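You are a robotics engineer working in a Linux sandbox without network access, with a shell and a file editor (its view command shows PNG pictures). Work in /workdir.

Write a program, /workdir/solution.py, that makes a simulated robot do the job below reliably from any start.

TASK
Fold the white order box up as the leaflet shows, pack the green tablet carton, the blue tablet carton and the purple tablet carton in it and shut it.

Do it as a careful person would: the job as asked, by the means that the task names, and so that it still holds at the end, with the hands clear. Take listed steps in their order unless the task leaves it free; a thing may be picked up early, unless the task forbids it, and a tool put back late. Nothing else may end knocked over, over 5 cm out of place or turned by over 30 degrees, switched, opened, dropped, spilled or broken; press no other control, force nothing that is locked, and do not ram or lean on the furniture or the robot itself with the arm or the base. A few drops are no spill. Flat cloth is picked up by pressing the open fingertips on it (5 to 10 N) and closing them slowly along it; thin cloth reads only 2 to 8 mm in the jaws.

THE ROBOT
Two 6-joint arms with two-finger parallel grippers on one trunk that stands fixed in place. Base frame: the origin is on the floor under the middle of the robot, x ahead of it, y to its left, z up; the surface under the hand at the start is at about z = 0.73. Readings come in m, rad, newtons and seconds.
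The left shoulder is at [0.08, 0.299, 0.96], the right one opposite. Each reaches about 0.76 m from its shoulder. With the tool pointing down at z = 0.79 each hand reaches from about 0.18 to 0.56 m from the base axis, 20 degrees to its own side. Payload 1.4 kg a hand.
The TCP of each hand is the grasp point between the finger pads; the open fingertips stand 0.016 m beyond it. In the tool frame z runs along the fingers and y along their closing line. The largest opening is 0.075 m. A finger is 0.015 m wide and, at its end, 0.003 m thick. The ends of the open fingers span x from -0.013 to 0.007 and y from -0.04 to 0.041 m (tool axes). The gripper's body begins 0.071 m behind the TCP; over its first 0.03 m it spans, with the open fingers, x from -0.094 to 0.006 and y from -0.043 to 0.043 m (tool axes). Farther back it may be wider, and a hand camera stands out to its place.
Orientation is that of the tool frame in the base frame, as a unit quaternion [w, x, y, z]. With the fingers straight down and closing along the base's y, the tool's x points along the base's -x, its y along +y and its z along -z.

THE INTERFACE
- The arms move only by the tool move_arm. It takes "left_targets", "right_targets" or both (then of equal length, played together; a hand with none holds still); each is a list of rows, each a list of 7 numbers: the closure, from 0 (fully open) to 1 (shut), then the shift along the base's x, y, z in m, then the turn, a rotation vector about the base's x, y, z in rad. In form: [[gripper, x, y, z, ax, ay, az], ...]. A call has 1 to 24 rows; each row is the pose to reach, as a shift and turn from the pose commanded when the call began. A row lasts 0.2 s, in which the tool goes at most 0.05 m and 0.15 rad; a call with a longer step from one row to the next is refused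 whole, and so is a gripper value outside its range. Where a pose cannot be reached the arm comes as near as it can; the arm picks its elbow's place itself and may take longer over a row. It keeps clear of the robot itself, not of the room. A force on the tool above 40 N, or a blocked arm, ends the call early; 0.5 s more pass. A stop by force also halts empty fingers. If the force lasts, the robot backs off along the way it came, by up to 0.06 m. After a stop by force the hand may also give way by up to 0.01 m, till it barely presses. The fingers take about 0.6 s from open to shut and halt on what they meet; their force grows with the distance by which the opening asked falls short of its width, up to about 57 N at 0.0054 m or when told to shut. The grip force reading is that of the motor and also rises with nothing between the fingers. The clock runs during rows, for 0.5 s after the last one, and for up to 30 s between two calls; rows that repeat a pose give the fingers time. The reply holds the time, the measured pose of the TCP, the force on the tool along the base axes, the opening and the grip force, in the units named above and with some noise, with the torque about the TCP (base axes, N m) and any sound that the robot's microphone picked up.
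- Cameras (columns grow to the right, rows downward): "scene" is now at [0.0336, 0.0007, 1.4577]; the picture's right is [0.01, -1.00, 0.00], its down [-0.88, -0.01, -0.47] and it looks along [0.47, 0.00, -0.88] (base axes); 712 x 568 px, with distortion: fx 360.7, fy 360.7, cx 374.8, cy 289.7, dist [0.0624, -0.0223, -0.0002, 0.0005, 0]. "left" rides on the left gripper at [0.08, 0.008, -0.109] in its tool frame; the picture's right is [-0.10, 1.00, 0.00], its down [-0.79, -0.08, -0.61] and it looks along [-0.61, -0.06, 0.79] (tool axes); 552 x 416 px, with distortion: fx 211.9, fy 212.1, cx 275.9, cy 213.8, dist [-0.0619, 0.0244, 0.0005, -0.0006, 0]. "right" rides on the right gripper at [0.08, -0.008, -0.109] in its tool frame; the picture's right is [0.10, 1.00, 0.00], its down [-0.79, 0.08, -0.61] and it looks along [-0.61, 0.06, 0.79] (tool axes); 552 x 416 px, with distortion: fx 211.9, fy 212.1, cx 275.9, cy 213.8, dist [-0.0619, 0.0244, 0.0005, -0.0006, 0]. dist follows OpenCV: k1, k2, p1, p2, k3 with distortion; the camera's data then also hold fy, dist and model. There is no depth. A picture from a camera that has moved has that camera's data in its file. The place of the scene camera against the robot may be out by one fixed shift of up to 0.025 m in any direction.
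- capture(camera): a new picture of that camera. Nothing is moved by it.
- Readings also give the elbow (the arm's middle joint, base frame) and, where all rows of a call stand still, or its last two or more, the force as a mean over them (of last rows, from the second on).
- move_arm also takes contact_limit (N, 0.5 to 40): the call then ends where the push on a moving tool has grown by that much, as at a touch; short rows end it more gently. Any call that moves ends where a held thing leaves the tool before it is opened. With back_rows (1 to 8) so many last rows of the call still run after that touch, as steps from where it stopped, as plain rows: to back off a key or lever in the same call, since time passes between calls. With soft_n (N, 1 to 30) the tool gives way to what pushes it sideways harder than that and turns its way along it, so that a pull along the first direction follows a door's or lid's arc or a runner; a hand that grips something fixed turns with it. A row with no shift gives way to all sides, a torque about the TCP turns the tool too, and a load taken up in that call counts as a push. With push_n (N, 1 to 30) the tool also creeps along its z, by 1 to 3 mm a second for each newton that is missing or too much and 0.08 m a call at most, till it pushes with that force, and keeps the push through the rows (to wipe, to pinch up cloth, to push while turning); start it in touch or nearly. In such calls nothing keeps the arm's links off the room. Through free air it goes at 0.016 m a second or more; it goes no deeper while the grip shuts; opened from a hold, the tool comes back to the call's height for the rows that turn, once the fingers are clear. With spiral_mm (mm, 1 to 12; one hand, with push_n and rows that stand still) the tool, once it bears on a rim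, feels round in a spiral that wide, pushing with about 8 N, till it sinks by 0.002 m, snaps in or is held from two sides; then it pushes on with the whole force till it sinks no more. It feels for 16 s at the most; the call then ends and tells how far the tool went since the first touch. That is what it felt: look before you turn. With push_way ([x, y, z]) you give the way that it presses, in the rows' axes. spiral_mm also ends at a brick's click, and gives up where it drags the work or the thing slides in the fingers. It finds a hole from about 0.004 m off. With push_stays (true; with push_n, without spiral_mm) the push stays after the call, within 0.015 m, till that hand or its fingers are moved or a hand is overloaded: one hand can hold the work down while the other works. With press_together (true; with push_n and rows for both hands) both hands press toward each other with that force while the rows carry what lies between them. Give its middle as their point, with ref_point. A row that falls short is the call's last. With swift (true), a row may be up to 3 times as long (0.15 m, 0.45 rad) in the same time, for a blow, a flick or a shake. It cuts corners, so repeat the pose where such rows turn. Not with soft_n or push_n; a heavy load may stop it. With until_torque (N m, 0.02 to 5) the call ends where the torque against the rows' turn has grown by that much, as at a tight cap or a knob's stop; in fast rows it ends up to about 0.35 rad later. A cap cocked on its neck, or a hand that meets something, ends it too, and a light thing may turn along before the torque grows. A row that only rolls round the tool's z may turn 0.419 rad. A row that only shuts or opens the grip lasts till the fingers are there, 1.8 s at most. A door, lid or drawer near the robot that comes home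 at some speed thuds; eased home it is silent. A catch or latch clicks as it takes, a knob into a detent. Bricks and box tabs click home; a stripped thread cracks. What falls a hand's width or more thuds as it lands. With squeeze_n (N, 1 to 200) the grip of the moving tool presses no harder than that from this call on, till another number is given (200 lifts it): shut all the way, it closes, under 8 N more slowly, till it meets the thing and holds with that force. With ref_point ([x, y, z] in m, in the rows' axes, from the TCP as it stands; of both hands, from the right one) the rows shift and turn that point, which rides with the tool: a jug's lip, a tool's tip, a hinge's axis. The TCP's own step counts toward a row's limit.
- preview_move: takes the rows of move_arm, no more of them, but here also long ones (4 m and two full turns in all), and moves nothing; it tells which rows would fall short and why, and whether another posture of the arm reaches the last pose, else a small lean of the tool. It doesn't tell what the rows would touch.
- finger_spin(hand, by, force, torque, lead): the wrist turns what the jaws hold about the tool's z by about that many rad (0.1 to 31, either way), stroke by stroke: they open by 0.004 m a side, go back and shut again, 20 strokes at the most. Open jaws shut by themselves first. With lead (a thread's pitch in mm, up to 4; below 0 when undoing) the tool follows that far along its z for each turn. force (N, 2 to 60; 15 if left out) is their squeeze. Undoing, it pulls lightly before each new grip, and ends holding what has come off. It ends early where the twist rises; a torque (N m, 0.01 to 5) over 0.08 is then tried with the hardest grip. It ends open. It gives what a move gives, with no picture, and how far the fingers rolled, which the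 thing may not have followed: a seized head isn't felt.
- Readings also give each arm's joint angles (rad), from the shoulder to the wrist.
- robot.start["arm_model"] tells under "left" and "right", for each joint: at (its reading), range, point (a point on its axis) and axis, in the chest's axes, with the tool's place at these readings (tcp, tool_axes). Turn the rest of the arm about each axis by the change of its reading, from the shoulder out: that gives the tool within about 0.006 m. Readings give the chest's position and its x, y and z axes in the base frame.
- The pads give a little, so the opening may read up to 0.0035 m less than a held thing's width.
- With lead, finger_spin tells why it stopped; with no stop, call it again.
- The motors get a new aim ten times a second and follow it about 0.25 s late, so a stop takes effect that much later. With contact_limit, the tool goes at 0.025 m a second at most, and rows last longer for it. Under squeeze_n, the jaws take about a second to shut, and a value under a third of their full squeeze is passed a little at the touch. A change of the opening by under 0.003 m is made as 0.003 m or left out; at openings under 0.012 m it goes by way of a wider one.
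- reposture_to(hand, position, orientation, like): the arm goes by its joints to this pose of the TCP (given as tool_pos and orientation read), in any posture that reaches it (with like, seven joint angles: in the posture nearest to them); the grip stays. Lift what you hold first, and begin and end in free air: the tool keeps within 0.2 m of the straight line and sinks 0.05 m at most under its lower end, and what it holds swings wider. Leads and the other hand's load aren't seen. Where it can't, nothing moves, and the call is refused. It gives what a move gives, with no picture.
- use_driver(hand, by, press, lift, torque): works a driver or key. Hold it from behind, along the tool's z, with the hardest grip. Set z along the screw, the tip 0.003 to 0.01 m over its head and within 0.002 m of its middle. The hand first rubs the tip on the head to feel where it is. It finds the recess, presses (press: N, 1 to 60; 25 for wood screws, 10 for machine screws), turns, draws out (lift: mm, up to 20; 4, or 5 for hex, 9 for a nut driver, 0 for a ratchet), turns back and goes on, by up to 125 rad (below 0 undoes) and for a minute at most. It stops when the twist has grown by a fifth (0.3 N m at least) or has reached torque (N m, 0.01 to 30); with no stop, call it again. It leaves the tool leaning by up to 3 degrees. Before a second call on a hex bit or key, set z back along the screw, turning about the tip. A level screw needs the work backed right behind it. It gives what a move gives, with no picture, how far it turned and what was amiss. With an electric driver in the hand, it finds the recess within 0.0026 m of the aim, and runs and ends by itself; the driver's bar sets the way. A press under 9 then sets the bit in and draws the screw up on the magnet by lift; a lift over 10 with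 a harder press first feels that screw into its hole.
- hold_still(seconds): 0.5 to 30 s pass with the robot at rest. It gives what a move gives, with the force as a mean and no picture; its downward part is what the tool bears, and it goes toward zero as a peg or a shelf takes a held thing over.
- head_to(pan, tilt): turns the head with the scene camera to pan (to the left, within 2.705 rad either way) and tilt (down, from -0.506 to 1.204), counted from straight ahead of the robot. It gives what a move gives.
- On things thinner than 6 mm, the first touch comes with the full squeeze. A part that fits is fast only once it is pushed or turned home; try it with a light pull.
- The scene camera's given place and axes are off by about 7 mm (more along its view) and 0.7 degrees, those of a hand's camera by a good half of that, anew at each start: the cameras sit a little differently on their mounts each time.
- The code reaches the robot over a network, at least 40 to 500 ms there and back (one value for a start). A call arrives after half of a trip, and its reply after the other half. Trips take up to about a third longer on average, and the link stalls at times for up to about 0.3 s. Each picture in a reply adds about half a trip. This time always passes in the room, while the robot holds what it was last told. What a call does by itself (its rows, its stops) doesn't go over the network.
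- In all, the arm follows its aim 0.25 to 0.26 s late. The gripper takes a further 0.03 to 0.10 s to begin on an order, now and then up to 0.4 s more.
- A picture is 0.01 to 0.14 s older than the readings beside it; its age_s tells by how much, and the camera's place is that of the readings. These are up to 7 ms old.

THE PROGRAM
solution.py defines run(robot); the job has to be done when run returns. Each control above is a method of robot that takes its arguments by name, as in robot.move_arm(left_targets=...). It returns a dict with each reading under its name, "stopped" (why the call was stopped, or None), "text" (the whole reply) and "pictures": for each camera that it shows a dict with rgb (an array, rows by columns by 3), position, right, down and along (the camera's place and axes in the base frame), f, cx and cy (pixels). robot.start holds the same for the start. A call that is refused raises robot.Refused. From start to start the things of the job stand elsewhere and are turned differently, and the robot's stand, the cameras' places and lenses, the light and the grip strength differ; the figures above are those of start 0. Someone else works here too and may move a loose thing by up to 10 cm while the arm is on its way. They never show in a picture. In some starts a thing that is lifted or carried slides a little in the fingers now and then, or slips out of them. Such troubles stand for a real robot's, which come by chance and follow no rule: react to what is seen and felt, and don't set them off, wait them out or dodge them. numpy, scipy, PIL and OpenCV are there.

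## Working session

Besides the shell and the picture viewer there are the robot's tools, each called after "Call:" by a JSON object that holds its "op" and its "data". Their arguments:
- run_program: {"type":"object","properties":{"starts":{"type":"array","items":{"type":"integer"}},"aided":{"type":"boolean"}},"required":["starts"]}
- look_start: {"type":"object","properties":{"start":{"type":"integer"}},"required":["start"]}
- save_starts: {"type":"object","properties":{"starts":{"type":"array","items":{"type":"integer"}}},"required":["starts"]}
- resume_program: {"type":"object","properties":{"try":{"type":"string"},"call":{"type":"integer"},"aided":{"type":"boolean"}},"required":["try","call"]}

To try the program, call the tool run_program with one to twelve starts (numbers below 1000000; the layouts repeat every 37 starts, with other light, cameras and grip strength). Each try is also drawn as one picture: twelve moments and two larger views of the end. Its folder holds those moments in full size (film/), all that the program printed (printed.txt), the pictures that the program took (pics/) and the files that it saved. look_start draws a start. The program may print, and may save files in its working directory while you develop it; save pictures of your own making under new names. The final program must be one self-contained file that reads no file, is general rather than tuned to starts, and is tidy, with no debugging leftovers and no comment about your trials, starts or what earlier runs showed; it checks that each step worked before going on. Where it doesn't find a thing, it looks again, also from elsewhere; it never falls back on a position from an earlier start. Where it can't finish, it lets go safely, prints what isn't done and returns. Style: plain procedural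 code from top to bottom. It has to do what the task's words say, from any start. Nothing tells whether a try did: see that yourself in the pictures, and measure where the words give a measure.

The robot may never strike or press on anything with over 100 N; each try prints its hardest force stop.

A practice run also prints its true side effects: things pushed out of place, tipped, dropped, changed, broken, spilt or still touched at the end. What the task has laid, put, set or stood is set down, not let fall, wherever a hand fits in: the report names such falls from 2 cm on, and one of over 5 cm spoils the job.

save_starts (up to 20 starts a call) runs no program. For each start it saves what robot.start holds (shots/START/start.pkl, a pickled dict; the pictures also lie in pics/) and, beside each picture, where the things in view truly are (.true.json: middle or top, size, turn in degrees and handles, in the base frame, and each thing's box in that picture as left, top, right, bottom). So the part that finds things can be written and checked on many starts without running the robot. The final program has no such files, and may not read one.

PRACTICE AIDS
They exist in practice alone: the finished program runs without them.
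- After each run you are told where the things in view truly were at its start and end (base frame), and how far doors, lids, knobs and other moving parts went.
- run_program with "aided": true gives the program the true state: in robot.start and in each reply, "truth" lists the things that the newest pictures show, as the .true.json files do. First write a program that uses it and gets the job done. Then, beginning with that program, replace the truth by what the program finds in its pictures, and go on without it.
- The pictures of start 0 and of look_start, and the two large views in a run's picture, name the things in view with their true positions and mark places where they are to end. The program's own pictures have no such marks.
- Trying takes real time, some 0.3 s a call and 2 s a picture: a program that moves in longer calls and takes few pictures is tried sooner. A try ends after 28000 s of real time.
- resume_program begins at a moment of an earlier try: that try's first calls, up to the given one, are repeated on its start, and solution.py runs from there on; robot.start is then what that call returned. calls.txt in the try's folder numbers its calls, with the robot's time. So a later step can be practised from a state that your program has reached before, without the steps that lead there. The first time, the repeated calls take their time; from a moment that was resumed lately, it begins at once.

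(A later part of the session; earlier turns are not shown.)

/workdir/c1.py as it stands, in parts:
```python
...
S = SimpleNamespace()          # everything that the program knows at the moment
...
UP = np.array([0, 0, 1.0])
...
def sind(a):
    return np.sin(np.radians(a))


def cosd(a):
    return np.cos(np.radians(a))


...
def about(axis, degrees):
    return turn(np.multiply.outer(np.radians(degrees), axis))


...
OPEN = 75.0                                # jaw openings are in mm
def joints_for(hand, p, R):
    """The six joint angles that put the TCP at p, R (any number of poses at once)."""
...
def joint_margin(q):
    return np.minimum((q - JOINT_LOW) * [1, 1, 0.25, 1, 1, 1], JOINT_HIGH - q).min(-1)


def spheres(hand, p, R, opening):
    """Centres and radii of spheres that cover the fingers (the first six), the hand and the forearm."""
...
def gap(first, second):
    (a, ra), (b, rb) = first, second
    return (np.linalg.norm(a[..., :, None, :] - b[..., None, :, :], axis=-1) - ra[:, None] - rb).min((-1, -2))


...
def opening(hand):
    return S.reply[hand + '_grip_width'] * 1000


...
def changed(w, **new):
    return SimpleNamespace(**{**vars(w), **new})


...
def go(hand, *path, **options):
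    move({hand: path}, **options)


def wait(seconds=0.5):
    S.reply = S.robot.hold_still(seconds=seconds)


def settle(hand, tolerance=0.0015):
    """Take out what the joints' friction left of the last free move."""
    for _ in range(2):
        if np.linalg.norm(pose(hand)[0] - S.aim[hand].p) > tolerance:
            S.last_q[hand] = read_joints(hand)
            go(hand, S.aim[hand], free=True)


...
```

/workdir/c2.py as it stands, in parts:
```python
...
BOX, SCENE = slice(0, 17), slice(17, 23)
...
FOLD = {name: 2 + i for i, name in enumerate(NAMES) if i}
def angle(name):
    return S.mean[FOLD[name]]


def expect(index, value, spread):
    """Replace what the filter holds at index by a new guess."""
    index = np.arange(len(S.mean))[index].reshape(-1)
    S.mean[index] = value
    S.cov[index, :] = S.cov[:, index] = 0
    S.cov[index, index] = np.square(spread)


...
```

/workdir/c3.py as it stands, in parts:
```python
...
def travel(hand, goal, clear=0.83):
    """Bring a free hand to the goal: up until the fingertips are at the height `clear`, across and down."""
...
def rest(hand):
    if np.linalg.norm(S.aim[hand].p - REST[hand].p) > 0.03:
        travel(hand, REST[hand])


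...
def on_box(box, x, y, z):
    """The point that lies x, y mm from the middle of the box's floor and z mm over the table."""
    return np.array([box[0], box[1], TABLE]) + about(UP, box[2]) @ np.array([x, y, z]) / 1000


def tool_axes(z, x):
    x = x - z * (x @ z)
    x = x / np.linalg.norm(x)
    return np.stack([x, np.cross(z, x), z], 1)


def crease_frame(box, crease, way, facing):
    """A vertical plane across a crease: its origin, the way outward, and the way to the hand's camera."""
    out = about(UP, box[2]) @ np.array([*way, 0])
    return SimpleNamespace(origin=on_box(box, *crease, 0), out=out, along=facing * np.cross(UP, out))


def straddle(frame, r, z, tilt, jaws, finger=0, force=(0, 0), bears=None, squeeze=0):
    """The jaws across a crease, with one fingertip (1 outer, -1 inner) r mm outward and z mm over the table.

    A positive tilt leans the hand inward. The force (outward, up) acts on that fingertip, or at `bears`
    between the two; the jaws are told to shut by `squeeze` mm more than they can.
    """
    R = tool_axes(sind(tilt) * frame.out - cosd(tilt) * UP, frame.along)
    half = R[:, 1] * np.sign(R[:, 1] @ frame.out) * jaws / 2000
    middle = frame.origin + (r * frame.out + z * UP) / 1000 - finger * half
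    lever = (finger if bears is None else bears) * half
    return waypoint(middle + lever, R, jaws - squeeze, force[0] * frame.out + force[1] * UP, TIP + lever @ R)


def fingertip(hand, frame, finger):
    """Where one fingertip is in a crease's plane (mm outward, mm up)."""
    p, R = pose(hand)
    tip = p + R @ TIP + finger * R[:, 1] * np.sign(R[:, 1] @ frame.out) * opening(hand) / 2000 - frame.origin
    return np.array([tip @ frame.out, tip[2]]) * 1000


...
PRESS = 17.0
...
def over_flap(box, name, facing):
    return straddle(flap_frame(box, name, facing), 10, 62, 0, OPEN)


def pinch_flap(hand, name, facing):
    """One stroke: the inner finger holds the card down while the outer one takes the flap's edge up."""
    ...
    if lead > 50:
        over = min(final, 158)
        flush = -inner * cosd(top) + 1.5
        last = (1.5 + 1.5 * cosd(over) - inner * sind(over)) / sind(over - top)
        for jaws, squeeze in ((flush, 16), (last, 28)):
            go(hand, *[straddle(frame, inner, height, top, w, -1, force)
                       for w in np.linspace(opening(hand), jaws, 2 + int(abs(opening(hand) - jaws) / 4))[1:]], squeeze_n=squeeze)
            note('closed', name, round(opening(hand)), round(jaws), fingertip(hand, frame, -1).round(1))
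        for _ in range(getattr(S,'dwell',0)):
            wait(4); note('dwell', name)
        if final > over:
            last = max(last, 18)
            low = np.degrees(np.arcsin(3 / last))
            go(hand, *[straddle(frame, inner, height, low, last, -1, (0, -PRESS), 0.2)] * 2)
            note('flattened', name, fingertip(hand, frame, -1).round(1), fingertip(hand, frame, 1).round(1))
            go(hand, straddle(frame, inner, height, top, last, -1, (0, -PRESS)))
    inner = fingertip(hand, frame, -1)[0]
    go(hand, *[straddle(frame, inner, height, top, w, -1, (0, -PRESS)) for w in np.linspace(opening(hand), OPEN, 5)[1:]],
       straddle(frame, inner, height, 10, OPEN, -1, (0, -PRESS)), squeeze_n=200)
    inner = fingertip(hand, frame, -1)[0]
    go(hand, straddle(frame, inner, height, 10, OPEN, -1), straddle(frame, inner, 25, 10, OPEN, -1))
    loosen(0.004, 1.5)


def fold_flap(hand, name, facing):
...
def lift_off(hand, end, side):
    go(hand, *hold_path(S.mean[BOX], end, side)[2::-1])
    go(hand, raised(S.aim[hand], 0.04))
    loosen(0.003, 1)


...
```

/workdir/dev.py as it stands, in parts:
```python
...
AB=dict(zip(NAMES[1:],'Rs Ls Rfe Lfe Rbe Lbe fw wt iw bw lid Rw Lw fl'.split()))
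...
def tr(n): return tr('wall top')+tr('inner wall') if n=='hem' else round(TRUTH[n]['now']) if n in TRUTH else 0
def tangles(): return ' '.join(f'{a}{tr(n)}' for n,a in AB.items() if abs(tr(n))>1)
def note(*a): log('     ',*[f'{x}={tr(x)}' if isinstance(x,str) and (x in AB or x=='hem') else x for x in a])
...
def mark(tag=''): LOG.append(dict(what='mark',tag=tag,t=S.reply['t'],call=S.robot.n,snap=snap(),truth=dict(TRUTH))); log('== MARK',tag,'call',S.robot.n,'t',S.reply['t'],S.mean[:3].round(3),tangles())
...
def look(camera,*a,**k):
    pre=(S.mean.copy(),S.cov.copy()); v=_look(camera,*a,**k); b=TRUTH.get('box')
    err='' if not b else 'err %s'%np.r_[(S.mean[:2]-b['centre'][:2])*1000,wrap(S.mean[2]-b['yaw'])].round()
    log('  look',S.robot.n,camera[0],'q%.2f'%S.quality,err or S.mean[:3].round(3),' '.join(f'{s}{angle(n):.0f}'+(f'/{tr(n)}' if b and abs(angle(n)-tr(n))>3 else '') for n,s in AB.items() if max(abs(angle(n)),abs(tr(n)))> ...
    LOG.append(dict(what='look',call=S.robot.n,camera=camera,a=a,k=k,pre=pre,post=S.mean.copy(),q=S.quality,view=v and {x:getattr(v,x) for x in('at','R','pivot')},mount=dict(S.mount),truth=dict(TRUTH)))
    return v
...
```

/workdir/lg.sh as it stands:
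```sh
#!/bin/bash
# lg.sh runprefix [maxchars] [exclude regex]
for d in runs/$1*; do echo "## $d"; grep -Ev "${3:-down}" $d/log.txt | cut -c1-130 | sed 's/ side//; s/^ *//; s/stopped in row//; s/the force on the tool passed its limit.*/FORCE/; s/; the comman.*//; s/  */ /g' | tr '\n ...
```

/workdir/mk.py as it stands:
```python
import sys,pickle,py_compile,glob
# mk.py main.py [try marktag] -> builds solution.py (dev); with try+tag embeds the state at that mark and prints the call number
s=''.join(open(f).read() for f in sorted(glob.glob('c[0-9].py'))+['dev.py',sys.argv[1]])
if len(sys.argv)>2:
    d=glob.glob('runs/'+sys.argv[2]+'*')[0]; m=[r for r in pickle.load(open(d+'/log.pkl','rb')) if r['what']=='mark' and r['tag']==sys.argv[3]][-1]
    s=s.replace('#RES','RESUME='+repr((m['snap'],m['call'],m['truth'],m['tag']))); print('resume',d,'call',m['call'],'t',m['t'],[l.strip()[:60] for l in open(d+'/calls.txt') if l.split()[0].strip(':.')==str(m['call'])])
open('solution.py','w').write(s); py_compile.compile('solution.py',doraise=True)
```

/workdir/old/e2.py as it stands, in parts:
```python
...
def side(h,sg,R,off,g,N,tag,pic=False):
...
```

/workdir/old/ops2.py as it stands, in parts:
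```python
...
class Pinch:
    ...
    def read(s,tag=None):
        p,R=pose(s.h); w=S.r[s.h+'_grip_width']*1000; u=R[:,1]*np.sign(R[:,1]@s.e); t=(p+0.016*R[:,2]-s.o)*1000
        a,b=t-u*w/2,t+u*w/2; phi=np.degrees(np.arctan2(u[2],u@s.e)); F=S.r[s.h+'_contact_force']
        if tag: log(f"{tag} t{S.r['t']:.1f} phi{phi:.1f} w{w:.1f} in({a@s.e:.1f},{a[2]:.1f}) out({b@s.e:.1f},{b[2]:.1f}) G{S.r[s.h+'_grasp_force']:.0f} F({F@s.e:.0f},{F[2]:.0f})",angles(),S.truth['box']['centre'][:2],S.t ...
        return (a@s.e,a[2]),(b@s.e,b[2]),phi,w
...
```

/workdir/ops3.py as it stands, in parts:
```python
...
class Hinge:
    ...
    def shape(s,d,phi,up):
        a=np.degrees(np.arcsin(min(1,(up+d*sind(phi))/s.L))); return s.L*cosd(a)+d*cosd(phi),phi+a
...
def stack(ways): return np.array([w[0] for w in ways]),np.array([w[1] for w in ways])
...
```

```bash
cd /workdir && ./lg.sh 044
```

```text
## runs/044_start4
start 27.4 3.1 [ 1. 20.3] [-0. 3. 8.] Rs90 Ls90 Rfe90 Lfe92 Rbe88 Lbe88 fw91 wt98 iw40|low 33.0 2.9 [ 1.3 12.5] [-3. 4. 4.] Rs90 Ls90 Rfe90 Lfe91 Rbe88 Lbe88 fw90 wt98 iw42|low 38.4 1.0 [1.9 1.8] [-2. 4. 6.] Rs90 Ls90 Rfe89 Lfe89 Rbe88 Lbe88 fw88 wt97 iw35|low 38.4 1.0 [2.2 1.6] [-0. 4. 9.] Rs90 Ls90 Rfe89 Lfe89 Rbe88 Lbe88 fw88 wt97 iw35|== MARK low call 404 t 616.3 [ 0.388 -0.006 -180.095] Rs90 Ls90 Rfe89 Lfe89 Rbe88 Lbe88 fw88 wt97 iw35|20 23.9 18.2 [3.4 2.4] [ 2. -2. -0.] Rs90 Ls90 Rfe90 Lfe90 Rbe88 Lbe88 fw88 wt97 iw60|40 8.5 37.0 [1.7 2.8] [1. 0. 1.] Rs88 Ls88 Rfe90 Lfe90 Rbe88 Lbe88 fw90 wt72 iw108|200 8.5 36.7 [1.7 2.8] [ 2. -0. 1.] Rs88 Ls88 Rfe90 Lfe90 Rbe88 Lbe88 fw90 wt72 iw108|== MARK pinched call 410 t 623.6 [ 0.388 -0.006 -180.095] Rs88 Ls88 Rfe90 Lfe90 Rbe88 Lbe88 fw90 wt72 iw108|!! 411 624.8 ['heard: click, click']|open 29.5 0.0 [14. 3.2] [ 1. -1. -1.]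 Rs88 Ls88 Rfe90 Lfe90 Rbe88 Lbe88 fw89 wt82 iw97|up 75.0 0.1 [36.5 70.3] [ 1. 0. -1.] Rs88 Ls88 Rfe90 Lfe90 Rbe88 Lbe88 fw89 wt82 iw97|look 414 l q0.44 err [ 6. 2. -0.] Rs83/88 Ls85/88 Rfe77/90 Lfe91 Rbe89 Lbe89 fw28/89 wt58/82 iw23/97|== MARK up call 414 t 627.6 [ 0.388 -0.006 -180.095] Rs88 Ls88 Rfe90 Lfe90 Rbe88 Lbe88 fw89 wt82 iw97|END 627.6 Rs88 Ls88 Rfe90 Lfe90 Rbe88 Lbe88 fw89 wt82 iw97|
```

```bash
cd /workdir && python3 - <<'E'
s=open('c3.py').read()
s=s.replace('''def crease_frame(box, crease, way, facing):
    """A vertical plane across a crease: its origin, the way outward, and the way to the hand's camera."""
    out = about(UP, box[2]) @ np.array([*way, 0])
    return SimpleNamespace(origin=on_box(box, *crease, 0), out=out, along=facing * np.cross(UP, out))
''','''def crease_frame(box, crease, way, facing, lean=0):
    """A vertical plane across a crease: its origin, the way outward, and the way to the hand's camera.

    With a lean, the fingers point that many degrees toward the camera's side.
    """
    out = about(UP, box[2]) @ np.array([*way, 0])
    along = facing * np.cross(UP, out)
    return SimpleNamespace(origin=on_box(box, *crease, 0), out=out, along=along, down=sind(lean) * along - cosd(lean) * UP)
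''')
s=s.replace("R = tool_axes(sind(tilt) * frame.out - cosd(tilt) * UP, frame.along)","R = tool_axes(sind(tilt) * frame.out + cosd(tilt) * frame.down, frame.along)")
s+='''

# ---------------------------------------------------------------- the lid, with one hand holding a side

def steady_path(box, which):
    """The way of the holding hand onto a side (1 right), leaning to the front so that the lid can pass."""
    return [straddle(crease_frame(box, (which * 87, y), (which, 0), which, 45), 0, z, 0, jaws, force=(0, -push))
            for y, z, jaws, push in ((-50, 75, 30, 0), (-15, 26, 30, 0), (-15, 26, 0, 0), (-15, 26, 0, 10))]


def wing_pose(box, which, fold, jaws, above=0, pull=0):
    """The jaws round a standing wing (1 right), with the back wall folded by so much."""
    frame = crease_frame(box, (which * 81, 56.5 + 104 * cosd(fold) - 21 * sind(fold)), (which, 0), which)
    w = straddle(frame, 0, 104 * sind(fold) + 21 * cosd(fold) - 10 + above, 0, jaws, force=(0, pull * cosd(fold)))
    return w


def lid_pose(box, side, fold, off=0, push=0, far=80):
    """The shut fingers on the outside of the lid, `far` mm from its crease, with lid and back wall folded by so much in all."""
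    wall = min(fold, 90)
    r = 41 * cosd(wall) + far * cosd(fold) + (4 + off) * sind(fold)
    z = 1.5 + 41 * sind(wall) + far * sind(fold) - (4 + off) * cosd(fold)
    return straddle(crease_frame(box, (0, 56.5), (0, 1), side), r, z, np.interp(fold, (35, 90, 180), (-65, -45, -30)), 0,
                    force=(-push * sind(fold), push * cosd(fold)))
'''
open('c3.py','w').write(s)
E
cat > fe.py <<'E'
import glob
for f in sorted(glob.glob('/workdir/c[0-3].py')): exec(open(f).read())
np.set_printoptions(precision=2,suppress=True,linewidth=200)
O=np.zeros(3)
def placed(path,boxes):
    T=about(UP,boxes[:,2])
    return np.einsum('nij,kj->nki',T,np.array([w.p for w in path]))+(boxes*[1,1,0])[:,None], T[:,None]@np.array([w.R for w in path]), np.array([w.jaws for w in path])
def comfort(hand,path,boxes):
    p,R,j=placed(path,boxes); m=joint_margin(joints_for(hand,p,R)).min(1)
    c,r=spheres(hand,p,R,40); plate=np.maximum(c[...,0]-r-.17,c[...,2]-r-.89).min((1,2))
    return np.minimum(m,.1+plate*5)
def show(fn,xs=np.arange(.30,.53,.03),ys=np.arange(.18,-.19,-.06),yaws=np.arange(-180,180,15)):
    G=np.stack(np.meshgrid(xs,ys,yaws,indexing='ij'),-1); m=fn(G.reshape(-1,3)).reshape(G.shape[:3])
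    print('     '+' '.join('%9.2f'%y for y in ys))
    for i in range(len(xs))[::-1]: print('%.2f '%xs[i]+' '.join('%4d:%4.2f'%(yaws[m[i,j].argmax()],m[i,j].max()) if m[i,j].max()>.05 else '    .    ' for j in range(len(ys))))
E
cat > t6.py <<'E'
exec(open('fe.py').read())
for which in (1,-1):
    print('holder left, side',which); show(lambda B:comfort('left',steady_path(O,which),B))
    print(' + wing + push')
    show(lambda B:np.minimum.reduce([comfort('left',steady_path(O,which),B),comfort('right',[wing_pose(O,-which,f,40,a) for f,a in((0,50),(0,0),(40,0),(72,0),(72,40))],B),
       np.maximum(*[comfort('right',[lid_pose(O,s,33,15,0,125)]+[lid_pose(O,s,f) for f in(33,60,90,135,180)],B) for s in(1,-1)])]))
E
python3 t6.py
```

```text
holder left, side 1
          0.18      0.12      0.06      0.00     -0.06     -0.12     -0.18
0.51 -180:0.37 -180:0.40  165:0.30  165:0.31  165:0.30  165:0.15     .    
0.48 -180:0.41 -180:0.43  165:0.35  165:0.35  165:0.27  150:0.18  150:0.12
0.45 -180:0.44 -180:0.47  165:0.39  165:0.39  150:0.27  150:0.24  150:0.20
0.42 -180:0.47 -180:0.46  165:0.43  165:0.40  150:0.32  150:0.29  150:0.26
0.39 -180:0.50 -180:0.46  165:0.46  150:0.37  150:0.36  150:0.34  150:0.25
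0.36  165:0.45  165:0.48  165:0.48  150:0.41  150:0.40  150:0.35  135:0.21
0.33  150:0.41  150:0.43  150:0.44  150:0.44  150:0.44  135:0.31  135:0.26
0.30  -30:0.30  135:0.39  135:0.40  135:0.40  135:0.38  135:0.35  135:0.31
 + wing + push
          0.18      0.12      0.06      0.00     -0.06     -0.12     -0.18
0.51     .         .         .         .         .         .         .    
0.48     .         .         .         .         .      150:0.11  150:0.12
0.45     .         .         .         .      150:0.15  150:0.15  150:0.15
0.42     .         .         .      165:0.06  165:0.17     .         .    
0.39     .         .         .      165:0.16  165:0.13     .         .    
0.36     .         .      165:0.06  165:0.06  165:0.06     .         .    
0.33     .         .         .         .         .         .         .    
0.30     .         .         .         .         .         .         .    
holder left, side -1
          0.18      0.12      0.06      0.00     -0.06     -0.12     -0.18
0.51  -30:0.37  -45:0.41  -45:0.33  -60:0.26  -60:0.28  -60:0.15  -75:0.12
0.48  -30:0.39  -45:0.40  -45:0.35  -60:0.32  -60:0.29  -60:0.18  -75:0.19
0.45  -30:0.40  -30:0.34  -45:0.25  -45:0.25  -60:0.17  -75:0.17  -75:0.17
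0.42 -165:0.35 -180:0.27 -180:0.29  165:0.13  -45:0.10     .         .    
0.39 -165:0.39 -180:0.32 -180:0.27  165:0.21  165:0.19  165:0.11     .    
0.36 -165:0.41 -180:0.37  165:0.27  165:0.27  165:0.21  165:0.07     .    
0.33 -165:0.44 -180:0.40  165:0.32  165:0.32  165:0.17  150:0.07     .    
0.30 -165:0.47 -180:0.44  165:0.37  165:0.30  150:0.22  150:0.17     .    
 + wing + push
          0.18      0.12      0.06      0.00     -0.06     -0.12     -0.18
0.51     .         .         .         .         .         .         .    
0.48     .         .     -180:0.07 -180:0.15     .         .         .    
0.45     .         .     -180:0.17 -180:0.13     .         .         .    
0.42     .     -180:0.14 -180:0.23  165:0.13  165:0.09     .         .    
0.39     .     -180:0.19 -180:0.27  165:0.21  165:0.19  165:0.11     .    
0.36     .     -180:0.22 -180:0.26 -180:0.06  165:0.06  165:0.06     .    
0.33 -165:0.12 -180:0.23 -180:0.23     .         .         .         .    
0.30 -165:0.15 -165:0.15 -180:0.08     .         .         .         .    
```

```bash
cd /workdir && cat > m4.py <<'E'
def main(tag):
    if tag=='up':
        for n,a in (('front wall',89.5),('wall top',85),('inner wall',94.5),('left side',88.5),('right side',88.5),('left front ear',90),('right front ear',90)): expect(FOLD[n],a,1)
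        look('left')
        fr=crease_frame(S.mean[BOX],(12,-53),(0,-1),1)
        R=about(UP,0)
        go('left',*[straddle(fr,0,60,0,0)]*3,straddle(fr,0,48,0,0),free=True); settle('left')
        go('left',straddle(fr,0,43,0,0),straddle(fr,0,43,0,0,force=(0,-14)),step=.005); note(fingertip('left',fr,1),tangles())
        go('left',straddle(fr,0,43,0,0),straddle(fr,0,70,0,OPEN)); note(tangles())
        lift_off('right',1,1); rest('left')
        S.dwell=0
        fold_flap('right','left lid wing',-1); fold_flap('right','right lid wing',1); mark('wings')
        S.dwell=2
        fold_flap('right','lid flap',-1); mark('flap')
        rest('right'); look('scene')
E
python3 mk.py m4.py 044 up && python3 mock.py 4
```

```text
resume runs/044_start4 call 414 t 627.6 ['414 627.6 s capture']
mock ok 0 warnings 58 calls 110 s
== MARK wings call 40 t 74.6 [   0.388   -0.006 -180.095] 
== MARK flap call 59 t 107.5 [   0.388   -0.006 -180.095] 
```

Call:
{"op": "resume_program", "data": {"try": "044_start4", "call": 414, "aided": true}}

```text
start 4: the program ran to its end; ended at 850 s after 153 calls; force stops 1, the hardest at 40 N; side effects: none; picture: runs/045_start4/film.png
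truly, at the start (base frame, m): white order box middle [0.359, 0.01, 0.731], turned -93.0 degrees; green tablet carton middle [0.303, 0.261, 0.738], turned -142.0 degrees; white order box inside top [0.361, 0.01, 0.733], turned -93.0 degrees; blue tablet carton middle [0.516, 0.186, 0.738], turned -15.0 degrees; purple tablet carton middle [0.472, -0.189, 0.738], turned 132.0 degrees; white order box right front ear middle [0.275, -0.093, 0.731], turned to -0.0 degrees (shut 90.0, open 0.0); white order box right side middle [0.354, -0.097, 0.731], turned to 0.0 degrees (shut 90.0, open 0.0); white order box right back ear middle [0.43, -0.1, 0.731], turned to 0.0 degrees (shut 90.0, open 0.0); white order box front wall middle [0.282, 0.014, 0.731], turned to -0.0 degrees (shut 90.0, open 0.0); white order box wall top middle [0.258, 0.015, 0.731], turned to -0.0 degrees (shut 90.0, open 0.0); white order box inner wall middle [0.234, 0.016, 0.731], turned to 0.0 degrees (shut 90.0, open 0.0); white order box back wall middle [0.436, 0.006, 0.731], turned to -0.0 degrees (shut 90.0, open 0.0); white order box left front ear middle [0.286, 0.121, 0.731], turned to -0.0 degrees (shut 90.0, open 0.0); white order box left side middle [0.364, 0.117, 0.731], turned to 0.0 degrees (shut 90.0, open 0.0); white order box right lid wing middle [0.506, -0.094, 0.731], turned to 0.0 degrees (shut 90.0, open 0.0); white order box lid middle [0.508, 0.003, 0.731], turned to -0.0 degrees (shut 90.0, open 0.0)
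truly, at the end (base frame, m): white order box middle [0.363, 0.033, 0.732], turned -179.0 degrees; green tablet carton middle [0.303, 0.261, 0.738], turned -142.0 degrees; white order box inside top [0.363, 0.031, 0.733], turned -179.0 degrees; blue tablet carton middle [0.516, 0.186, 0.738], turned -15.0 degrees; purple tablet carton middle [0.501, -0.303, 0.738], turned 171.0 degrees; grooved post middle [0.393, -0.374, 0.794], turned -90.0 degrees; grooved post middle [0.393, -0.43, 0.794], turned -90.0 degrees; grooved post middle [0.393, -0.486, 0.794], turned -90.0 degrees; peg board middle [0.393, -0.43, 0.744], turned -90.0 degrees; white order box lid flap middle [0.365, -0.169, 0.748], turned to 84.5 degrees (shut 90.0, open 0.0); battery middle [0.503, -0.423, 0.755], turned -90.0 degrees; battery middle [0.503, -0.485, 0.755], turned -90.0 degrees; white order box right lid wing middle [0.283, -0.12, 0.746], turned to 91.0 degrees (shut 90.0, open 0.0); white order box right front ear middle [0.301, 0.086, 0.753], turned to 89.5 degrees (shut 90.0, open 0.0); white order box wall top middle [0.362, 0.087, 0.773], turned to 85.9 degrees (shut 90.0, open 0.0); white order box lid middle [0.365, -0.116, 0.731], turned to 0.0 degrees (shut 90.0, open 0.0)
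truly, parts that move: white order box right front ear turns from 90 (shut) to 0 (open) degrees: -0 at the start, -0 to 91.9 on the way, 89.5 at the end; white order box right side turns from 90 (shut) to 0 (open) degrees: 0 at the start, 0 to 90.1 on the way, 88.7 at the end; white order box right back ear turns from 90 (shut) to 0 (open) degrees: 0 at the start, 0 to 87.9 on the way, 87.3 at the end; white order box front wall turns from 90 (shut) to 0 (open) degrees: -0 at the start, -0 to 90.7 on the way, 89.3 at the end; white order box wall top turns from 90 (shut) to 0 (open) degrees: -0 at the start, -0 to 98.9 on the way, 85.9 at the end; white order box inner wall turns from 90 (shut) to 0 (open) degrees: 0 at the start, 0 to 108.4 on the way, 93.1 at the end; white order box back wall turns from 90 (shut) to 0 (open) degrees: -0 at the start, -0.2 to 0.8 on the way, -0.1 at the end; white order box left front ear turns from 90 (shut) to 0 (open) degrees: -0 at the start, -0 to 92.2 on the way, 89.5 at the end
```

```bash
cd /workdir && ./lg.sh 045 3500 'down|closed|flattened' | sed 's/Rs8[0-9/]* Ls8[0-9/]* //g; s/Rfe[0-9/]* Lfe[0-9/]* Rbe[0-9/]* Lbe[0-9/]* //g'
```

```text
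## runs/045_start4
look 416 l q0.88 err [ 7. 3. -0.] fw90 wt85/82 iw94|[ 2.0611 42.0538] fw89 wt84 iw95|fw89 wt86 iw93|look 427 r q0.76 err [9. 4. 0.] Rs89 Ls90 fw90 wt85 iw94|tilted left lid wing=2 top 37 lead 50 45 54 [-46.2 0.1]|look 437 r q0.80 err [ 9. 4. -0.] Rs89 Ls90 fw90 wt85 iw94 Lw-6/2|tilted left lid wing=20 top 37 lead 50 44 53 [-44.1 -0.3]|look 447 r q0.82 err [ 8. 4. -0.] Rs89 Ls91 fw90 wt85 iw94 Lw12/20|tilted left lid wing=10 top 32 lead 50 50 56 [-43.7 0.7]|look 461 r q0.81 err [7. 4. 1.] Rs89 Ls91 fw90 wt85 iw94 Lw-2/11|!! 465 698.2 3 (right hand): FORCE|look 469 r q0.82 err [9. 4. 1.] Rs89 Ls91 fw90 wt84 iw94 Lw1/11|tilted left lid wing=74 top 36 lead 50 48 55 [-50.2 0.7]|look 479 r q0.76 err [11. 4. 0.] Rs89 Ls91 fw90 wt84 iw94 Lw35|tilted left lid wing=102 top 28 lead 90 46 39 [-55. 1.7]|look 493 r q0.73 err [11. 4. 0.] Rs89 Ls91 fw90 wt84 iw94 Lw95/89|look 496 r q0.84 err [9. 4. 0.] Rs89 Ls91 fw90 wt84 iw94 Lw93/89|tilted right lid wing=32 top 40 lead 42 43 50 [-34.1 2. ]|look 506 r q0.82 err [10. 5. 0.] Rs90 Ls91 fw90 wt84 iw94 Rw23/32 Lw92/89|tilted right lid wing=91 top 29 lead 55 49 50 [-38.6 2.4]|look 520 r q0.80 err [9. 6. 0.] Rs90 Ls91 fw90 wt84 iw94 Rw92 Lw92/89|== MARK wings call 520 t 771.8 [ 0.375 0.005 -179.908] fw89 wt86 iw93 Rw91 Lw89|look 523 r q0.79 err [ 9. 5. -0.] Rs90 Ls91 fw91 wt84 iw93 Rw92 Lw92|tilted lid flap=24 top 40 lead 42 41 49 [-33.3 1.4]|look 532 r q0.83 err [ 8. 6. -0.] Rs90 Ls91 fw91 wt84 iw92 Rw92 Lw92 fl23|tilted lid flap=76 top 28 lead 58 55 51 [-42.8 1.4]|dwell lid flap=62|dwell lid flap=62|look 548 r q0.66 err [ 7. -8. 0.] Rs91 Ls91 fw91 wt84 iw93 Rw92 Lw92/89 fl53/36|tilted lid flap=95 top 28 lead 90 39 35 [-43.4 2.5]|dwell lid flap=136|dwell lid flap=136|look 564 r q0.74 err [ 6. 2. -0.] Rs91 Ls92 fw91 wt84 iw93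 Rw93 Lw92/89 fl88/84|== MARK flap call 564 t 845.8 [ 0.369 0.035 -179.106] fw89 wt86 iw93 Rw91 Lw89 fl84|look 567 s q0.84 err [ 5. 4. -0.] Rs90 Ls91 fw92 wt86 iw93 Rw93 Lw92/89 fl87|END 850.0 fw89 wt86 iw93 Rw91 Lw89 fl84|
```

```bash
cd /workdir && cat > m4.py <<'E'
def ta(): 
    b=TRUTH['box']; return ' '.join(f'{a}{tr(n)}' for n,a in AB.items() if a in('bw','lid','Rw','Lw','fl','Rs','Ls','Rbe','Lbe','fw')),b['centre'],b['yaw'],b['tilt']
def main(tag):
    H,W,which,side='left','right',-1,-1
    if tag=='flap':
        travel(H,changed(steady_path(S.mean[BOX],which)[0],jaws=OPEN)); look(H)
        p=steady_path(S.mean[BOX],which)
        go(H,p[0],p[0],p[1],free=True); go(H,p[2],squeeze_n=40); wait(1); note('held',opening(H)); go(H,p[3])
        travel(W,wing_pose(S.mean[BOX],-which,0,OPEN,50)); look(W); box=S.mean[BOX]
        go(W,wing_pose(box,-which,0,30,50),wing_pose(box,-which,0,30),free=True)
        go(W,wing_pose(box,-which,0,0),squeeze_n=20); wait(1); note('wing',opening(W))
        for f in (20,40,58,74):
            go(W,wing_pose(box,-which,f-8,0,pull=2),wing_pose(box,-which,f,0,pull=2)); note(f,*ta())
        wait(4)
        go(W,wing_pose(box,-which,55,0),wing_pose(box,-which,40,0),*[wing_pose(box,-which,40,30)]*3,wing_pose(box,-which,40,30,50),wing_pose(box,-which,40,OPEN,50),squeeze_n=200); note(*ta())
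        look(W,{'back wall':(10,70)}); mark('lifted'); tag='lifted'
    if tag=='lifted':
        box=S.mean[BOX]; f=angle('back wall')
        travel(W,lid_pose(box,side,f,18,0,135),.87)
        go(W,lid_pose(box,side,f,15),free=True); note(*ta())
        for f in (50,70,90,112,135):
            go(W,lid_pose(box,side,f-10,push=2),lid_pose(box,side,f,push=2)); note(f,*ta())
        mark('over'); tag='over'
    if tag=='over':
        box=S.mean[BOX]; p=steady_path(box,which)
        go(H,p[2],*[p[1]]*3,p[0],squeeze_n=200); note('left',*ta())
        for f in (145,153,160):
            go(W,lid_pose(box,side,f,push=2)); note(f,*ta())
        mark('alone')
        for f in (170,180):
            go(W,lid_pose(box,side,f,push=4)); note(f,*ta())
        go(W,lid_pose(box,side,180,push=10)); note(*ta()); mark('pressed')
        wait(8)
        go(W,lid_pose(box,side,180),lid_pose(box,side,180,60)); note(*ta()); wait(2); note(*ta())
E
python3 mk.py m4.py 045 flap && python3 mock.py 4
```

```text
resume runs/045_start4 call 564 t 845.8 ['564 845.8 s capture']
mock ok 0 warnings 27 calls 43 s
== MARK lifted call 15 t 22.2 [   0.369    0.035 -179.106] 
== MARK over call 22 t 33.9 [   0.369    0.035 -179.106] 
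== MARK alone call 26 t 38.9 [   0.369    0.035 -179.106] 
== MARK pressed call 29 t 41.6 [   0.369    0.035 -179.106] 
```

Call:
{"op": "resume_program", "data": {"try": "045_start4", "call": 564, "aided": true}}

```text
start 4: the program ran to its end; ended at 864 s after 11 calls; force stops 2, the hardest at 40 N; side effects: order box right dust is still touched; order box roll is still touched; picture: runs/046_start4/film.png
truly, at the start (base frame, m): white order box middle [0.359, 0.01, 0.731], turned -93.0 degrees; green tablet carton middle [0.303, 0.261, 0.738], turned -142.0 degrees; white order box inside top [0.361, 0.01, 0.733], turned -93.0 degrees; blue tablet carton middle [0.516, 0.186, 0.738], turned -15.0 degrees; purple tablet carton middle [0.472, -0.189, 0.738], turned 132.0 degrees; white order box right front ear middle [0.275, -0.093, 0.731], turned to -0.0 degrees (shut 90.0, open 0.0); white order box right side middle [0.354, -0.097, 0.731], turned to 0.0 degrees (shut 90.0, open 0.0); white order box right back ear middle [0.43, -0.1, 0.731], turned to 0.0 degrees (shut 90.0, open 0.0); white order box front wall middle [0.282, 0.014, 0.731], turned to -0.0 degrees (shut 90.0, open 0.0); white order box wall top middle [0.258, 0.015, 0.731], turned to -0.0 degrees (shut 90.0, open 0.0); white order box inner wall middle [0.234, 0.016, 0.731], turned to 0.0 degrees (shut 90.0, open 0.0); white order box back wall middle [0.436, 0.006, 0.731], turned to -0.0 degrees (shut 90.0, open 0.0); white order box left front ear middle [0.286, 0.121, 0.731], turned to -0.0 degrees (shut 90.0, open 0.0); white order box left side middle [0.364, 0.117, 0.731], turned to 0.0 degrees (shut 90.0, open 0.0); white order box right lid wing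 middle [0.506, -0.094, 0.731], turned to 0.0 degrees (shut 90.0, open 0.0); white order box lid middle [0.508, 0.003, 0.731], turned to -0.0 degrees (shut 90.0, open 0.0)
truly, at the end (base frame, m): white order box middle [0.385, 0.018, 0.732], turned 179.0 degrees; green tablet carton middle [0.303, 0.261, 0.738], turned -142.0 degrees; white order box inside top [0.385, 0.016, 0.733], turned 179.0 degrees; blue tablet carton middle [0.516, 0.186, 0.738], turned -15.0 degrees; white order box right lid wing middle [0.303, -0.132, 0.746], turned to 99.5 degrees (shut 90.0, open 0.0); white order box left side middle [0.472, 0.016, 0.752], turned to 89.1 degrees (shut 90.0, open 0.0); white order box wall top middle [0.386, 0.07, 0.772], turned to 89.5 degrees (shut 90.0, open 0.0); white order box inner wall middle [0.386, 0.067, 0.752], turned to 89.5 degrees (shut 90.0, open 0.0); white order box front wall middle [0.386, 0.074, 0.752], turned to 90.6 degrees (shut 90.0, open 0.0); white order box left back ear middle [0.447, -0.038, 0.752], turned to 87.5 degrees (shut 90.0, open 0.0); white order box right back ear middle [0.321, -0.035, 0.752], turned to 87.3 degrees (shut 90.0, open 0.0); white order box lid middle [0.382, -0.132, 0.731], turned to 0.0 degrees (shut 90.0, open 0.0); white order box lid flap middle [0.381, -0.184, 0.748], turned to 84.4 degrees (shut 90.0, open 0.0); white order box back wall middle [0.384, -0.06, 0.731], turned to -0.1 degrees (shut 90.0, open 0.0); white order box right side middle [0.298, 0.019, 0.752], turned to 89.1 degrees (shut 90.0, open 0.0); white order box left lid wing middle [0.464, -0.135, 0.746], turned to 88.9 degrees (shut 90.0, open 0.0)
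truly, parts that move: white order box right front ear turns from 90 (shut) to 0 (open) degrees: -0 at the start, -0 to 89.5 on the way, 89.5 at the end; white order box right side turns from 90 (shut) to 0 (open) degrees: 0 at the start, 0 to 89.1 on the way, 89.1 at the end; white order box right back ear turns from 90 (shut) to 0 (open) degrees: 0 at the start, 0 to 87.8 on the way, 87.3 at the end; white order box front wall turns from 90 (shut) to 0 (open) degrees: -0 at the start, -0 to 90.6 on the way, 90.6 at the end; white order box wall top turns from 90 (shut) to 0 (open) degrees: -0 at the start, -0 to 89.5 on the way, 89.5 at the end; white order box inner wall turns from 90 (shut) to 0 (open) degrees: 0 at the start, 0 to 97 on the way, 89.5 at the end; white order box back wall turns from 90 (shut) to 0 (open) degrees: -0 at the start, -0.2 to 0.7 on the way, -0.1 at the end; white order box left front ear turns from 90 (shut) to 0 (open) degrees: -0 at the start, -0 to 90.3 on the way, 90.3 at the end
```

```bash
cd /workdir && ./lg.sh 046 4500 'down|closed|flattened' | sed 's/Rs8[0-9/]* Ls8[0-9/]* //g; s/Rfe[0-9/]* Lfe[0-9/]* //g'
```

```text
## runs/046_start4
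look 567 l q0.80 err [ 6. 3. -0.] Rs90 Ls91 Rbe88 Lbe87 fw91 wt85 iw93 Rw93 Lw92/89 fl87/84|held 0.0|look 574 r q0.49 err [-16. 18. 2.] Rs90 Ls91 Rbe88 Lbe87 fw91 wt85/90 iw93 Rw93 Lw92/89 fl87/84|!! 575 864.0 3 (right hand): FORCE|Error move:228 < go:235 < main:1051 < run:1039 Halted(' 3 (right hand): FORCE|END 864.0 Rbe87 Lbe88 fw91 wt90 iw90 Rw100 Lw89 fl84|
```

```bash
cd /workdir
python3 - <<'E'
s=open('c3.py').read()
s=s.replace('''        for _ in range(getattr(S,'dwell',0)):
            wait(4); note('dwell', name)
        if final > over:
''','''        if final > over:
''')
s=s.replace('''            go(hand, straddle(frame, inner, height, top, last, -1, (0, -PRESS)))
''','''        for _ in range(getattr(S,'dwell',0)):
            wait(4); note('dwell', name)
        if final > over:
            go(hand, straddle(frame, inner, height, top, last, -1, (0, -PRESS)))
''')
s=s[:s.index('# ---------------------------------------------------------------- the lid, with one')]
s+='''# ---------------------------------------------------------------- the lid, with one hand holding the front wall

def tipped(box, side, degrees, jaws=0, z=12):
    """The jaws on the front wall, with the box tipped forward about that wall's foot."""
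    return straddle(crease_frame(box, (0, -57), (0, -1), side), z * sind(degrees) - 4, z + 4 * sind(degrees), -degrees, jaws)


def lid_pose(box, side, fold, off=0, push=0, far=83):
    """One fingertip on the lid's outside, `far` mm from its crease, with lid and back wall folded by so much in all."""
    wall = min(fold, 90)
    r = 41 * cosd(wall) + far * cosd(fold) + (1.5 + off) * sind(fold)
    z = 1.5 + 41 * sind(wall) + far * sind(fold) - (1.5 + off) * cosd(fold)
    folds = 20, 45, 70, 90, 105, 135, 160, 180
    tilt = np.interp(fold, folds, (-55, -60, -55, -45, -30, -5, 0, -3))
    jaws = np.interp(fold, folds, (50, 50, 46, 34, 27, 27, 27, 27))
    down = push * np.interp(fold, folds, (-0.9, -0.7, -0.3, 0, 1, 1.4, 1, 1))
    forward = push * np.interp(fold, folds, (0.3, 0.7, 0.9, 1, 0.6, 0.2, 0.1, 0.1))
    return straddle(crease_frame(box, (0, 56.5), (0, 1), side), r, z, tilt, jaws, 1, (-forward, -down))
'''
open('c3.py','w').write(s)
E
cat > t6.py <<'E'
exec(open('fe.py').read())
def two(B):
    h=[tipped(O,1,d) for d in(0,12)]+[tipped(O,1,0,OPEN,60)]
    w=[lid_pose(O,-1,10,10,0,150)]+[lid_pose(O,-1,f) for f in(10,45,70,90,105,135,180)]
    a=placed(h[:1],B); b=placed(w[3:6],B)
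    g=gap(spheres('left',a[0],a[1],10),spheres('right',b[0],b[1],35)).min(1)
    print('gap',g.max(),np.median(g))
    return np.minimum(comfort('left',h,B),comfort('right',w,B))
show(two)
E
python3 t6.py
cat > m4.py <<'E'
def ta(): 
    b=TRUTH['box']; return ' '.join(f'{a}{tr(n)}' for n,a in AB.items() if a in('bw','lid','Rw','Lw','fl','fw')),b['centre'],b['yaw'],b['tilt']
def main(tag):
    H,W='left','right'
    if tag=='flap':
        S.dwell=2; travel(W,over_flap(S.mean[BOX],'lid flap',-1)); look(W)
        pinch_flap(W,'lid flap',-1); go(W,over_flap(S.mean[BOX],'lid flap',-1),free=True); look(W,{'lid flap':(60,120)}); mark('flap2'); tag='flap2'
    if tag=='flap2':
        travel(H,tipped(S.mean[BOX],1,0,OPEN,60)); look(H); box=S.mean[BOX]
        go(H,tipped(box,1,0,40,60),tipped(box,1,0,40),free=True); go(H,tipped(box,1,0),squeeze_n=40); wait(1); note('held',opening(H))
        travel(W,lid_pose(box,-1,8,0,0,150)); 
        go(H,tipped(box,1,7),tipped(box,1,14)); note(*ta())
        go(W,lid_pose(box,-1,8,0,0,150),lid_pose(box,-1,8),lid_pose(box,-1,18),free=True); note(*ta()); 
        go(H,tipped(box,1,7),tipped(box,1,0)); note(*ta()); mark('lifted'); tag='lifted'
    if tag=='lifted':
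        box=S.mean[BOX]
        for f in (30,50,70,90,105):
            go(W,lid_pose(box,-1,f-10,push=2),lid_pose(box,-1,f,push=2)); note(f,*ta())
        mark('over'); tag='over'
    if tag=='over':
        box=S.mean[BOX]
        go(H,*[tipped(box,1,0,35)]*3,tipped(box,1,0,35,55),tipped(box,1,25,35,120),squeeze_n=200); note('left',*ta())
        for f in (120,135,150,160):
            go(W,lid_pose(box,-1,f-7,push=2),lid_pose(box,-1,f,push=2)); note(f,*ta())
        mark('alone')
        for f in (170,180):
            go(W,lid_pose(box,-1,f,push=4)); note(f,*ta())
        go(W,lid_pose(box,-1,180,push=12)); note(*ta()); mark('pressed')
        wait(8)
        go(W,lid_pose(box,-1,180),lid_pose(box,-1,180,60)); note(*ta()); wait(2); note(*ta())
E
python3 mk.py m4.py 045 flap && python3 mock.py 4
```

```text
gap 0.015626337492820323 -0.009906622166370931
          0.18      0.12      0.06      0.00     -0.06     -0.12     -0.18
0.51     .         .         .         .         .         .         .    
0.48     .         .         .         .         .         .         .    
0.45     .         .         .         .         .         .         .    
0.42     .         .         .      165:0.11 -180:0.13     .         .    
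0.39     .         .         .      165:0.18 -180:0.19 -180:0.05     .    
0.36     .         .     -180:0.10 -180:0.22 -180:0.24 -180:0.14     .    
0.33     .         .     -180:0.16 -180:0.26 -180:0.28 -180:0.20     .    
0.30     .         .     -180:0.16 -180:0.16 -180:0.16 -180:0.16 -180:0.11
resume runs/045_start4 call 564 t 845.8 ['564 845.8 s capture']
mock ok 0 warnings 32 calls 50 s
== MARK flap2 call 13 t 17.5 [   0.369    0.035 -179.106] 
== MARK lifted call 21 t 31.4 [   0.369    0.035 -179.106] 
== MARK over call 26 t 37.1 [   0.369    0.035 -179.106] 
== MARK alone call 31 t 45.0 [   0.369    0.035 -179.106] 
== MARK pressed call 34 t 47.9 [   0.369    0.035 -179.106] 
```

```bash
cd /workdir && cat > t6.py <<'E'
exec(open('fe.py').read())
B=np.array([[.369,.035,-179]])
a=placed([tipped(O,1,0)],B); A=spheres('left',a[0],a[1],10)
for f in (45,70,80,90,97,105):
    b=placed([lid_pose(O,-1,f)],B); C=spheres('right',b[0],b[1],b[2][0])
    d=np.linalg.norm(A[0][0,0][:,None]-C[0][0,0][None],axis=-1)-A[1][:,None]-C[1]
    i,j=np.unravel_index(d.argmin(),d.shape); print(f,round(d.min()*1000),i,j,A[0][0,0,i],C[0][0,0,j], np.sort(d.ravel())[:4]*1000)
E
python3 t6.py; grep -h "other arm" runs/*/log.txt | head -5
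```

```text
45 121 9 0 [0.39 0.07 0.85] [ 0.37 -0.09  0.87] [120.53 132.85 132.91 138.11]
70 81 9 0 [0.39 0.07 0.85] [ 0.37 -0.04  0.89] [80.97 91.23 92.55 94.29]
80 62 9 0 [0.39 0.07 0.85] [ 0.37 -0.02  0.89] [61.91 72.02 75.1  75.13]
90 42 9 0 [0.39 0.07 0.85] [ 0.37 -0.    0.89] [42.26 54.57 54.59 54.94]
97 30 9 0 [0.39 0.07 0.85] [0.37 0.01 0.88] [30.42 39.62 41.89 43.79]
105 18 9 0 [0.39 0.07 0.85] [0.37 0.02 0.87] [17.51 23.66 27.08 28.96]
   STOP None ['right hand out of reach, approached as far as the arm can: row 3 (row 3: the arm would meet the other arm; short by 0.001 m and 0.105 rad)']
   STOP None ['right hand out of reach, approached as far as the arm can: row 22 (row 22: the arm would meet the other arm; short by 0.005 m and 0.052 rad)']
   STOP None ['right hand out of reach, approached as far as the arm can: row 1 (row 1: the arm would meet the other arm; short by 0.008 m and 0.105 rad)']
   STOP 44.4  ['right hand out of reach, approached as far as the arm can: row 13 (row 13: the arm would meet the other arm; short by 0.008 m and 0.035 rad)']
   STOP 45.2  ['right hand out of reach, approached as far as the arm can: row 1 (row 1: the arm would meet the other arm; short by 0.021 m and 0.052 rad)']
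```

```bash
cd /workdir && sed -i 's/for f in (30,50,70,90,105):/for f in (30,50,70,88,100):/; s/for f in (120,135,150,160):/for f in (110,122,135,150,160):/' m4.py && python3 mk.py m4.py 045 flap && python3 mock.py 4
```

```text
resume runs/045_start4 call 564 t 845.8 ['564 845.8 s capture']
mock ok 0 warnings 33 calls 50 s
== MARK flap2 call 13 t 17.5 [   0.369    0.035 -179.106] 
== MARK lifted call 21 t 31.4 [   0.369    0.035 -179.106] 
== MARK over call 26 t 37.1 [   0.369    0.035 -179.106] 
== MARK alone call 32 t 45.9 [   0.369    0.035 -179.106] 
== MARK pressed call 35 t 48.8 [   0.369    0.035 -179.106] 
```

Call:
{"op": "resume_program", "data": {"try": "045_start4", "call": 564, "aided": true}}

```text
start 4: the program ran to its end; ended at 906 s after 40 calls; force stops 0; side effects: none; picture: runs/047_start4/film.png
truly, at the start (base frame, m): white order box middle [0.359, 0.01, 0.731], turned -93.0 degrees; green tablet carton middle [0.303, 0.261, 0.738], turned -142.0 degrees; white order box inside top [0.361, 0.01, 0.733], turned -93.0 degrees; blue tablet carton middle [0.516, 0.186, 0.738], turned -15.0 degrees; purple tablet carton middle [0.472, -0.189, 0.738], turned 132.0 degrees; white order box right front ear middle [0.275, -0.093, 0.731], turned to -0.0 degrees (shut 90.0, open 0.0); white order box right side middle [0.354, -0.097, 0.731], turned to 0.0 degrees (shut 90.0, open 0.0); white order box right back ear middle [0.43, -0.1, 0.731], turned to 0.0 degrees (shut 90.0, open 0.0); white order box front wall middle [0.282, 0.014, 0.731], turned to -0.0 degrees (shut 90.0, open 0.0); white order box wall top middle [0.258, 0.015, 0.731], turned to -0.0 degrees (shut 90.0, open 0.0); white order box inner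 wall middle [0.234, 0.016, 0.731], turned to 0.0 degrees (shut 90.0, open 0.0); white order box back wall middle [0.436, 0.006, 0.731], turned to -0.0 degrees (shut 90.0, open 0.0); white order box left front ear middle [0.286, 0.121, 0.731], turned to -0.0 degrees (shut 90.0, open 0.0); white order box left side middle [0.364, 0.117, 0.731], turned to 0.0 degrees (shut 90.0, open 0.0); white order box right lid wing middle [0.506, -0.094, 0.731], turned to 0.0 degrees (shut 90.0, open 0.0); white order box lid middle [0.508, 0.003, 0.731], turned to -0.0 degrees (shut 90.0, open 0.0)
truly, at the end (base frame, m): white order box middle [0.368, 0.042, 0.731], turned -178.0 degrees; green tablet carton middle [0.303, 0.261, 0.738], turned -142.0 degrees; white order box inside top [0.368, 0.04, 0.733], turned -178.0 degrees; blue tablet carton middle [0.516, 0.186, 0.738], turned -15.0 degrees; purple tablet carton middle [0.501, -0.303, 0.738], turned 171.0 degrees; white order box wall top middle [0.366, 0.095, 0.773], turned to 87.5 degrees (shut 90.0, open 0.0); white order box inner wall middle [0.366, 0.091, 0.753], turned to 91.5 degrees (shut 90.0, open 0.0); white order box front wall middle [0.366, 0.098, 0.752], turned to 89.3 degrees (shut 90.0, open 0.0); white order box right front ear middle [0.305, 0.093, 0.752], turned to 89.5 degrees (shut 90.0, open 0.0); white order box right side middle [0.281, 0.039, 0.752], turned to 88.8 degrees (shut 90.0, open 0.0); white order box right back ear middle [0.306, -0.015, 0.752], turned to 87.2 degrees (shut 90.0, open 0.0); white order box left side middle [0.455, 0.044, 0.752], turned to 88.8 degrees (shut 90.0, open 0.0); white order box left back ear middle [0.433, -0.011, 0.752], turned to 87.4 degrees (shut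 90.0, open 0.0); white order box back wall middle [0.37, -0.036, 0.734], turned to 7.7 degrees (shut 90.0, open 0.0); white order box lid middle [0.372, -0.103, 0.757], turned to 15.4 degrees (shut 90.0, open 0.0); white order box right lid wing middle [0.29, -0.102, 0.772], turned to 91.0 degrees (shut 90.0, open 0.0)
truly, parts that move: white order box right front ear turns from 90 (shut) to 0 (open) degrees: -0 at the start, -0 to 89.9 on the way, 89.5 at the end; white order box right side turns from 90 (shut) to 0 (open) degrees: 0 at the start, 0 to 88.8 on the way, 88.8 at the end; white order box right back ear turns from 90 (shut) to 0 (open) degrees: 0 at the start, 0 to 87.3 on the way, 87.2 at the end; white order box front wall turns from 90 (shut) to 0 (open) degrees: -0 at the start, -0 to 90.5 on the way, 89.3 at the end; white order box wall top turns from 90 (shut) to 0 (open) degrees: -0 at the start, -0 to 87.5 on the way, 87.5 at the end; white order box inner wall turns from 90 (shut) to 0 (open) degrees: 0 at the start, 0 to 93.7 on the way, 91.5 at the end; white order box back wall turns from 90 (shut) to 0 (open) degrees: -0 at the start, -0.1 to 7.7 on the way, 7.7 at the end; white order box left front ear turns from 90 (shut) to 0 (open) degrees: -0 at the start, -0 to 89.9 on the way, 89.5 at the end
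```

```bash
cd /workdir && ./lg.sh 047 4500 'down' | sed 's/Rs[89][0-9/]* Ls[89][0-9/]* //g; s/Rfe[0-9/]* Lfe[0-9/]* //g'
```

```text
## runs/047_start4
look 567 r q0.76 err [ 6. 3. -0.] Rbe89 Lbe87 fw91 wt84 iw92 Rw92 Lw92/89 fl88/84|tilted lid flap=112 top 28 lead 90 41 39 [-51.6 1.9]|closed lid flap=115 39 40 [-51.4 2.3]|closed lid flap=155 21 22 [-51. 1.9]|flattened lid flap=171 [-47.7 1.9] [-26.9 4.5]|dwell lid flap=171|dwell lid flap=171|look 583 r q0.77 err [ 8. 3. -0.] Rbe90 Lbe88 fw91 wt84 iw92 Rw93 Lw92/89 fl104|== MARK flap2 call 583 t 875.0 [ 0.37 0.04 -179.041] Rbe87 Lbe88 fw89 wt86 iw93 Rw91 Lw89 fl102|look 586 l q0.83 err [7. 3. 0.] Rbe89 Lbe88 fw91 wt84 iw92 Rw92 Lw92/89 fl105|held 8.8|fw89 bw0 lid0 Rw91 Lw89 fl102 [0.362, 0.042, 0.745] -179.0 12|fw89 bw0 lid-2 Rw91 Lw89 fl108 [0.367, 0.056, 0.742] -179.0 10|fw90 bw0 lid8 Rw91 Lw89 fl103 [0.365, 0.05, 0.736] -179.0 2|== MARK lifted call 593 t 891.9 [ 0.369 0.04 -178.881] Rbe87 Lbe87 fw90 wt87 iw94 lid8 Rw91 Lw89 fl103|30 fw90 bw0 lid14 Rw91 Lw89 fl103 [0.365, 0.054, 0.735] -179.0 3|50 fw90 bw0 lid28 Rw91 Lw89 fl102 [0.365, 0.056, 0.735] -179.0 3|70 fw90 bw0 lid50 Rw91 Lw89 fl102 [0.365, 0.052, 0.735] -179.0 3|88 fw89 bw7 lid15 Rw91 Lw89 fl102 [0.368, 0.042, 0.736] -178.0 2|100 fw89 bw7 lid15 Rw91 Lw89 fl102 [0.368, 0.041, 0.736] -178.0 2|== MARK over call 598 t 897.0 [ 0.369 0.04 -178.881] Rbe87 Lbe87 fw89 wt87 iw93 bw7 lid15 Rw91 Lw89 fl|left fw89 bw8 lid15 Rw91 Lw89 fl102 [0.368, 0.042, 0.731] -178.0 0|110 fw89 bw8 lid15 Rw91 Lw89 fl102 [0.368, 0.042, 0.731] -178.0 0|122 fw89 bw8 lid15 Rw91 Lw89 fl102 [0.368, 0.042, 0.731] -178.0 0|135 fw89 bw8 lid15 Rw91 Lw89 fl102 [0.368, 0.042, 0.731] -178.0 0|150 fw89 bw8 lid15 Rw91 Lw89 fl102 [0.368, 0.042, 0.731] -178.0 0|!! 604 905.5 ['right hand out of reach,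 approached as far as the arm can: row 2 (row 2: the arm would meet the other arm; shor|Error move:228 < go:235 < main:1062 < run:1036 Halted('out of reach')|END 905.5 Rbe87 Lbe87 fw89 wt88 iw92 bw8 lid15 Rw91 Lw89 fl102|
```

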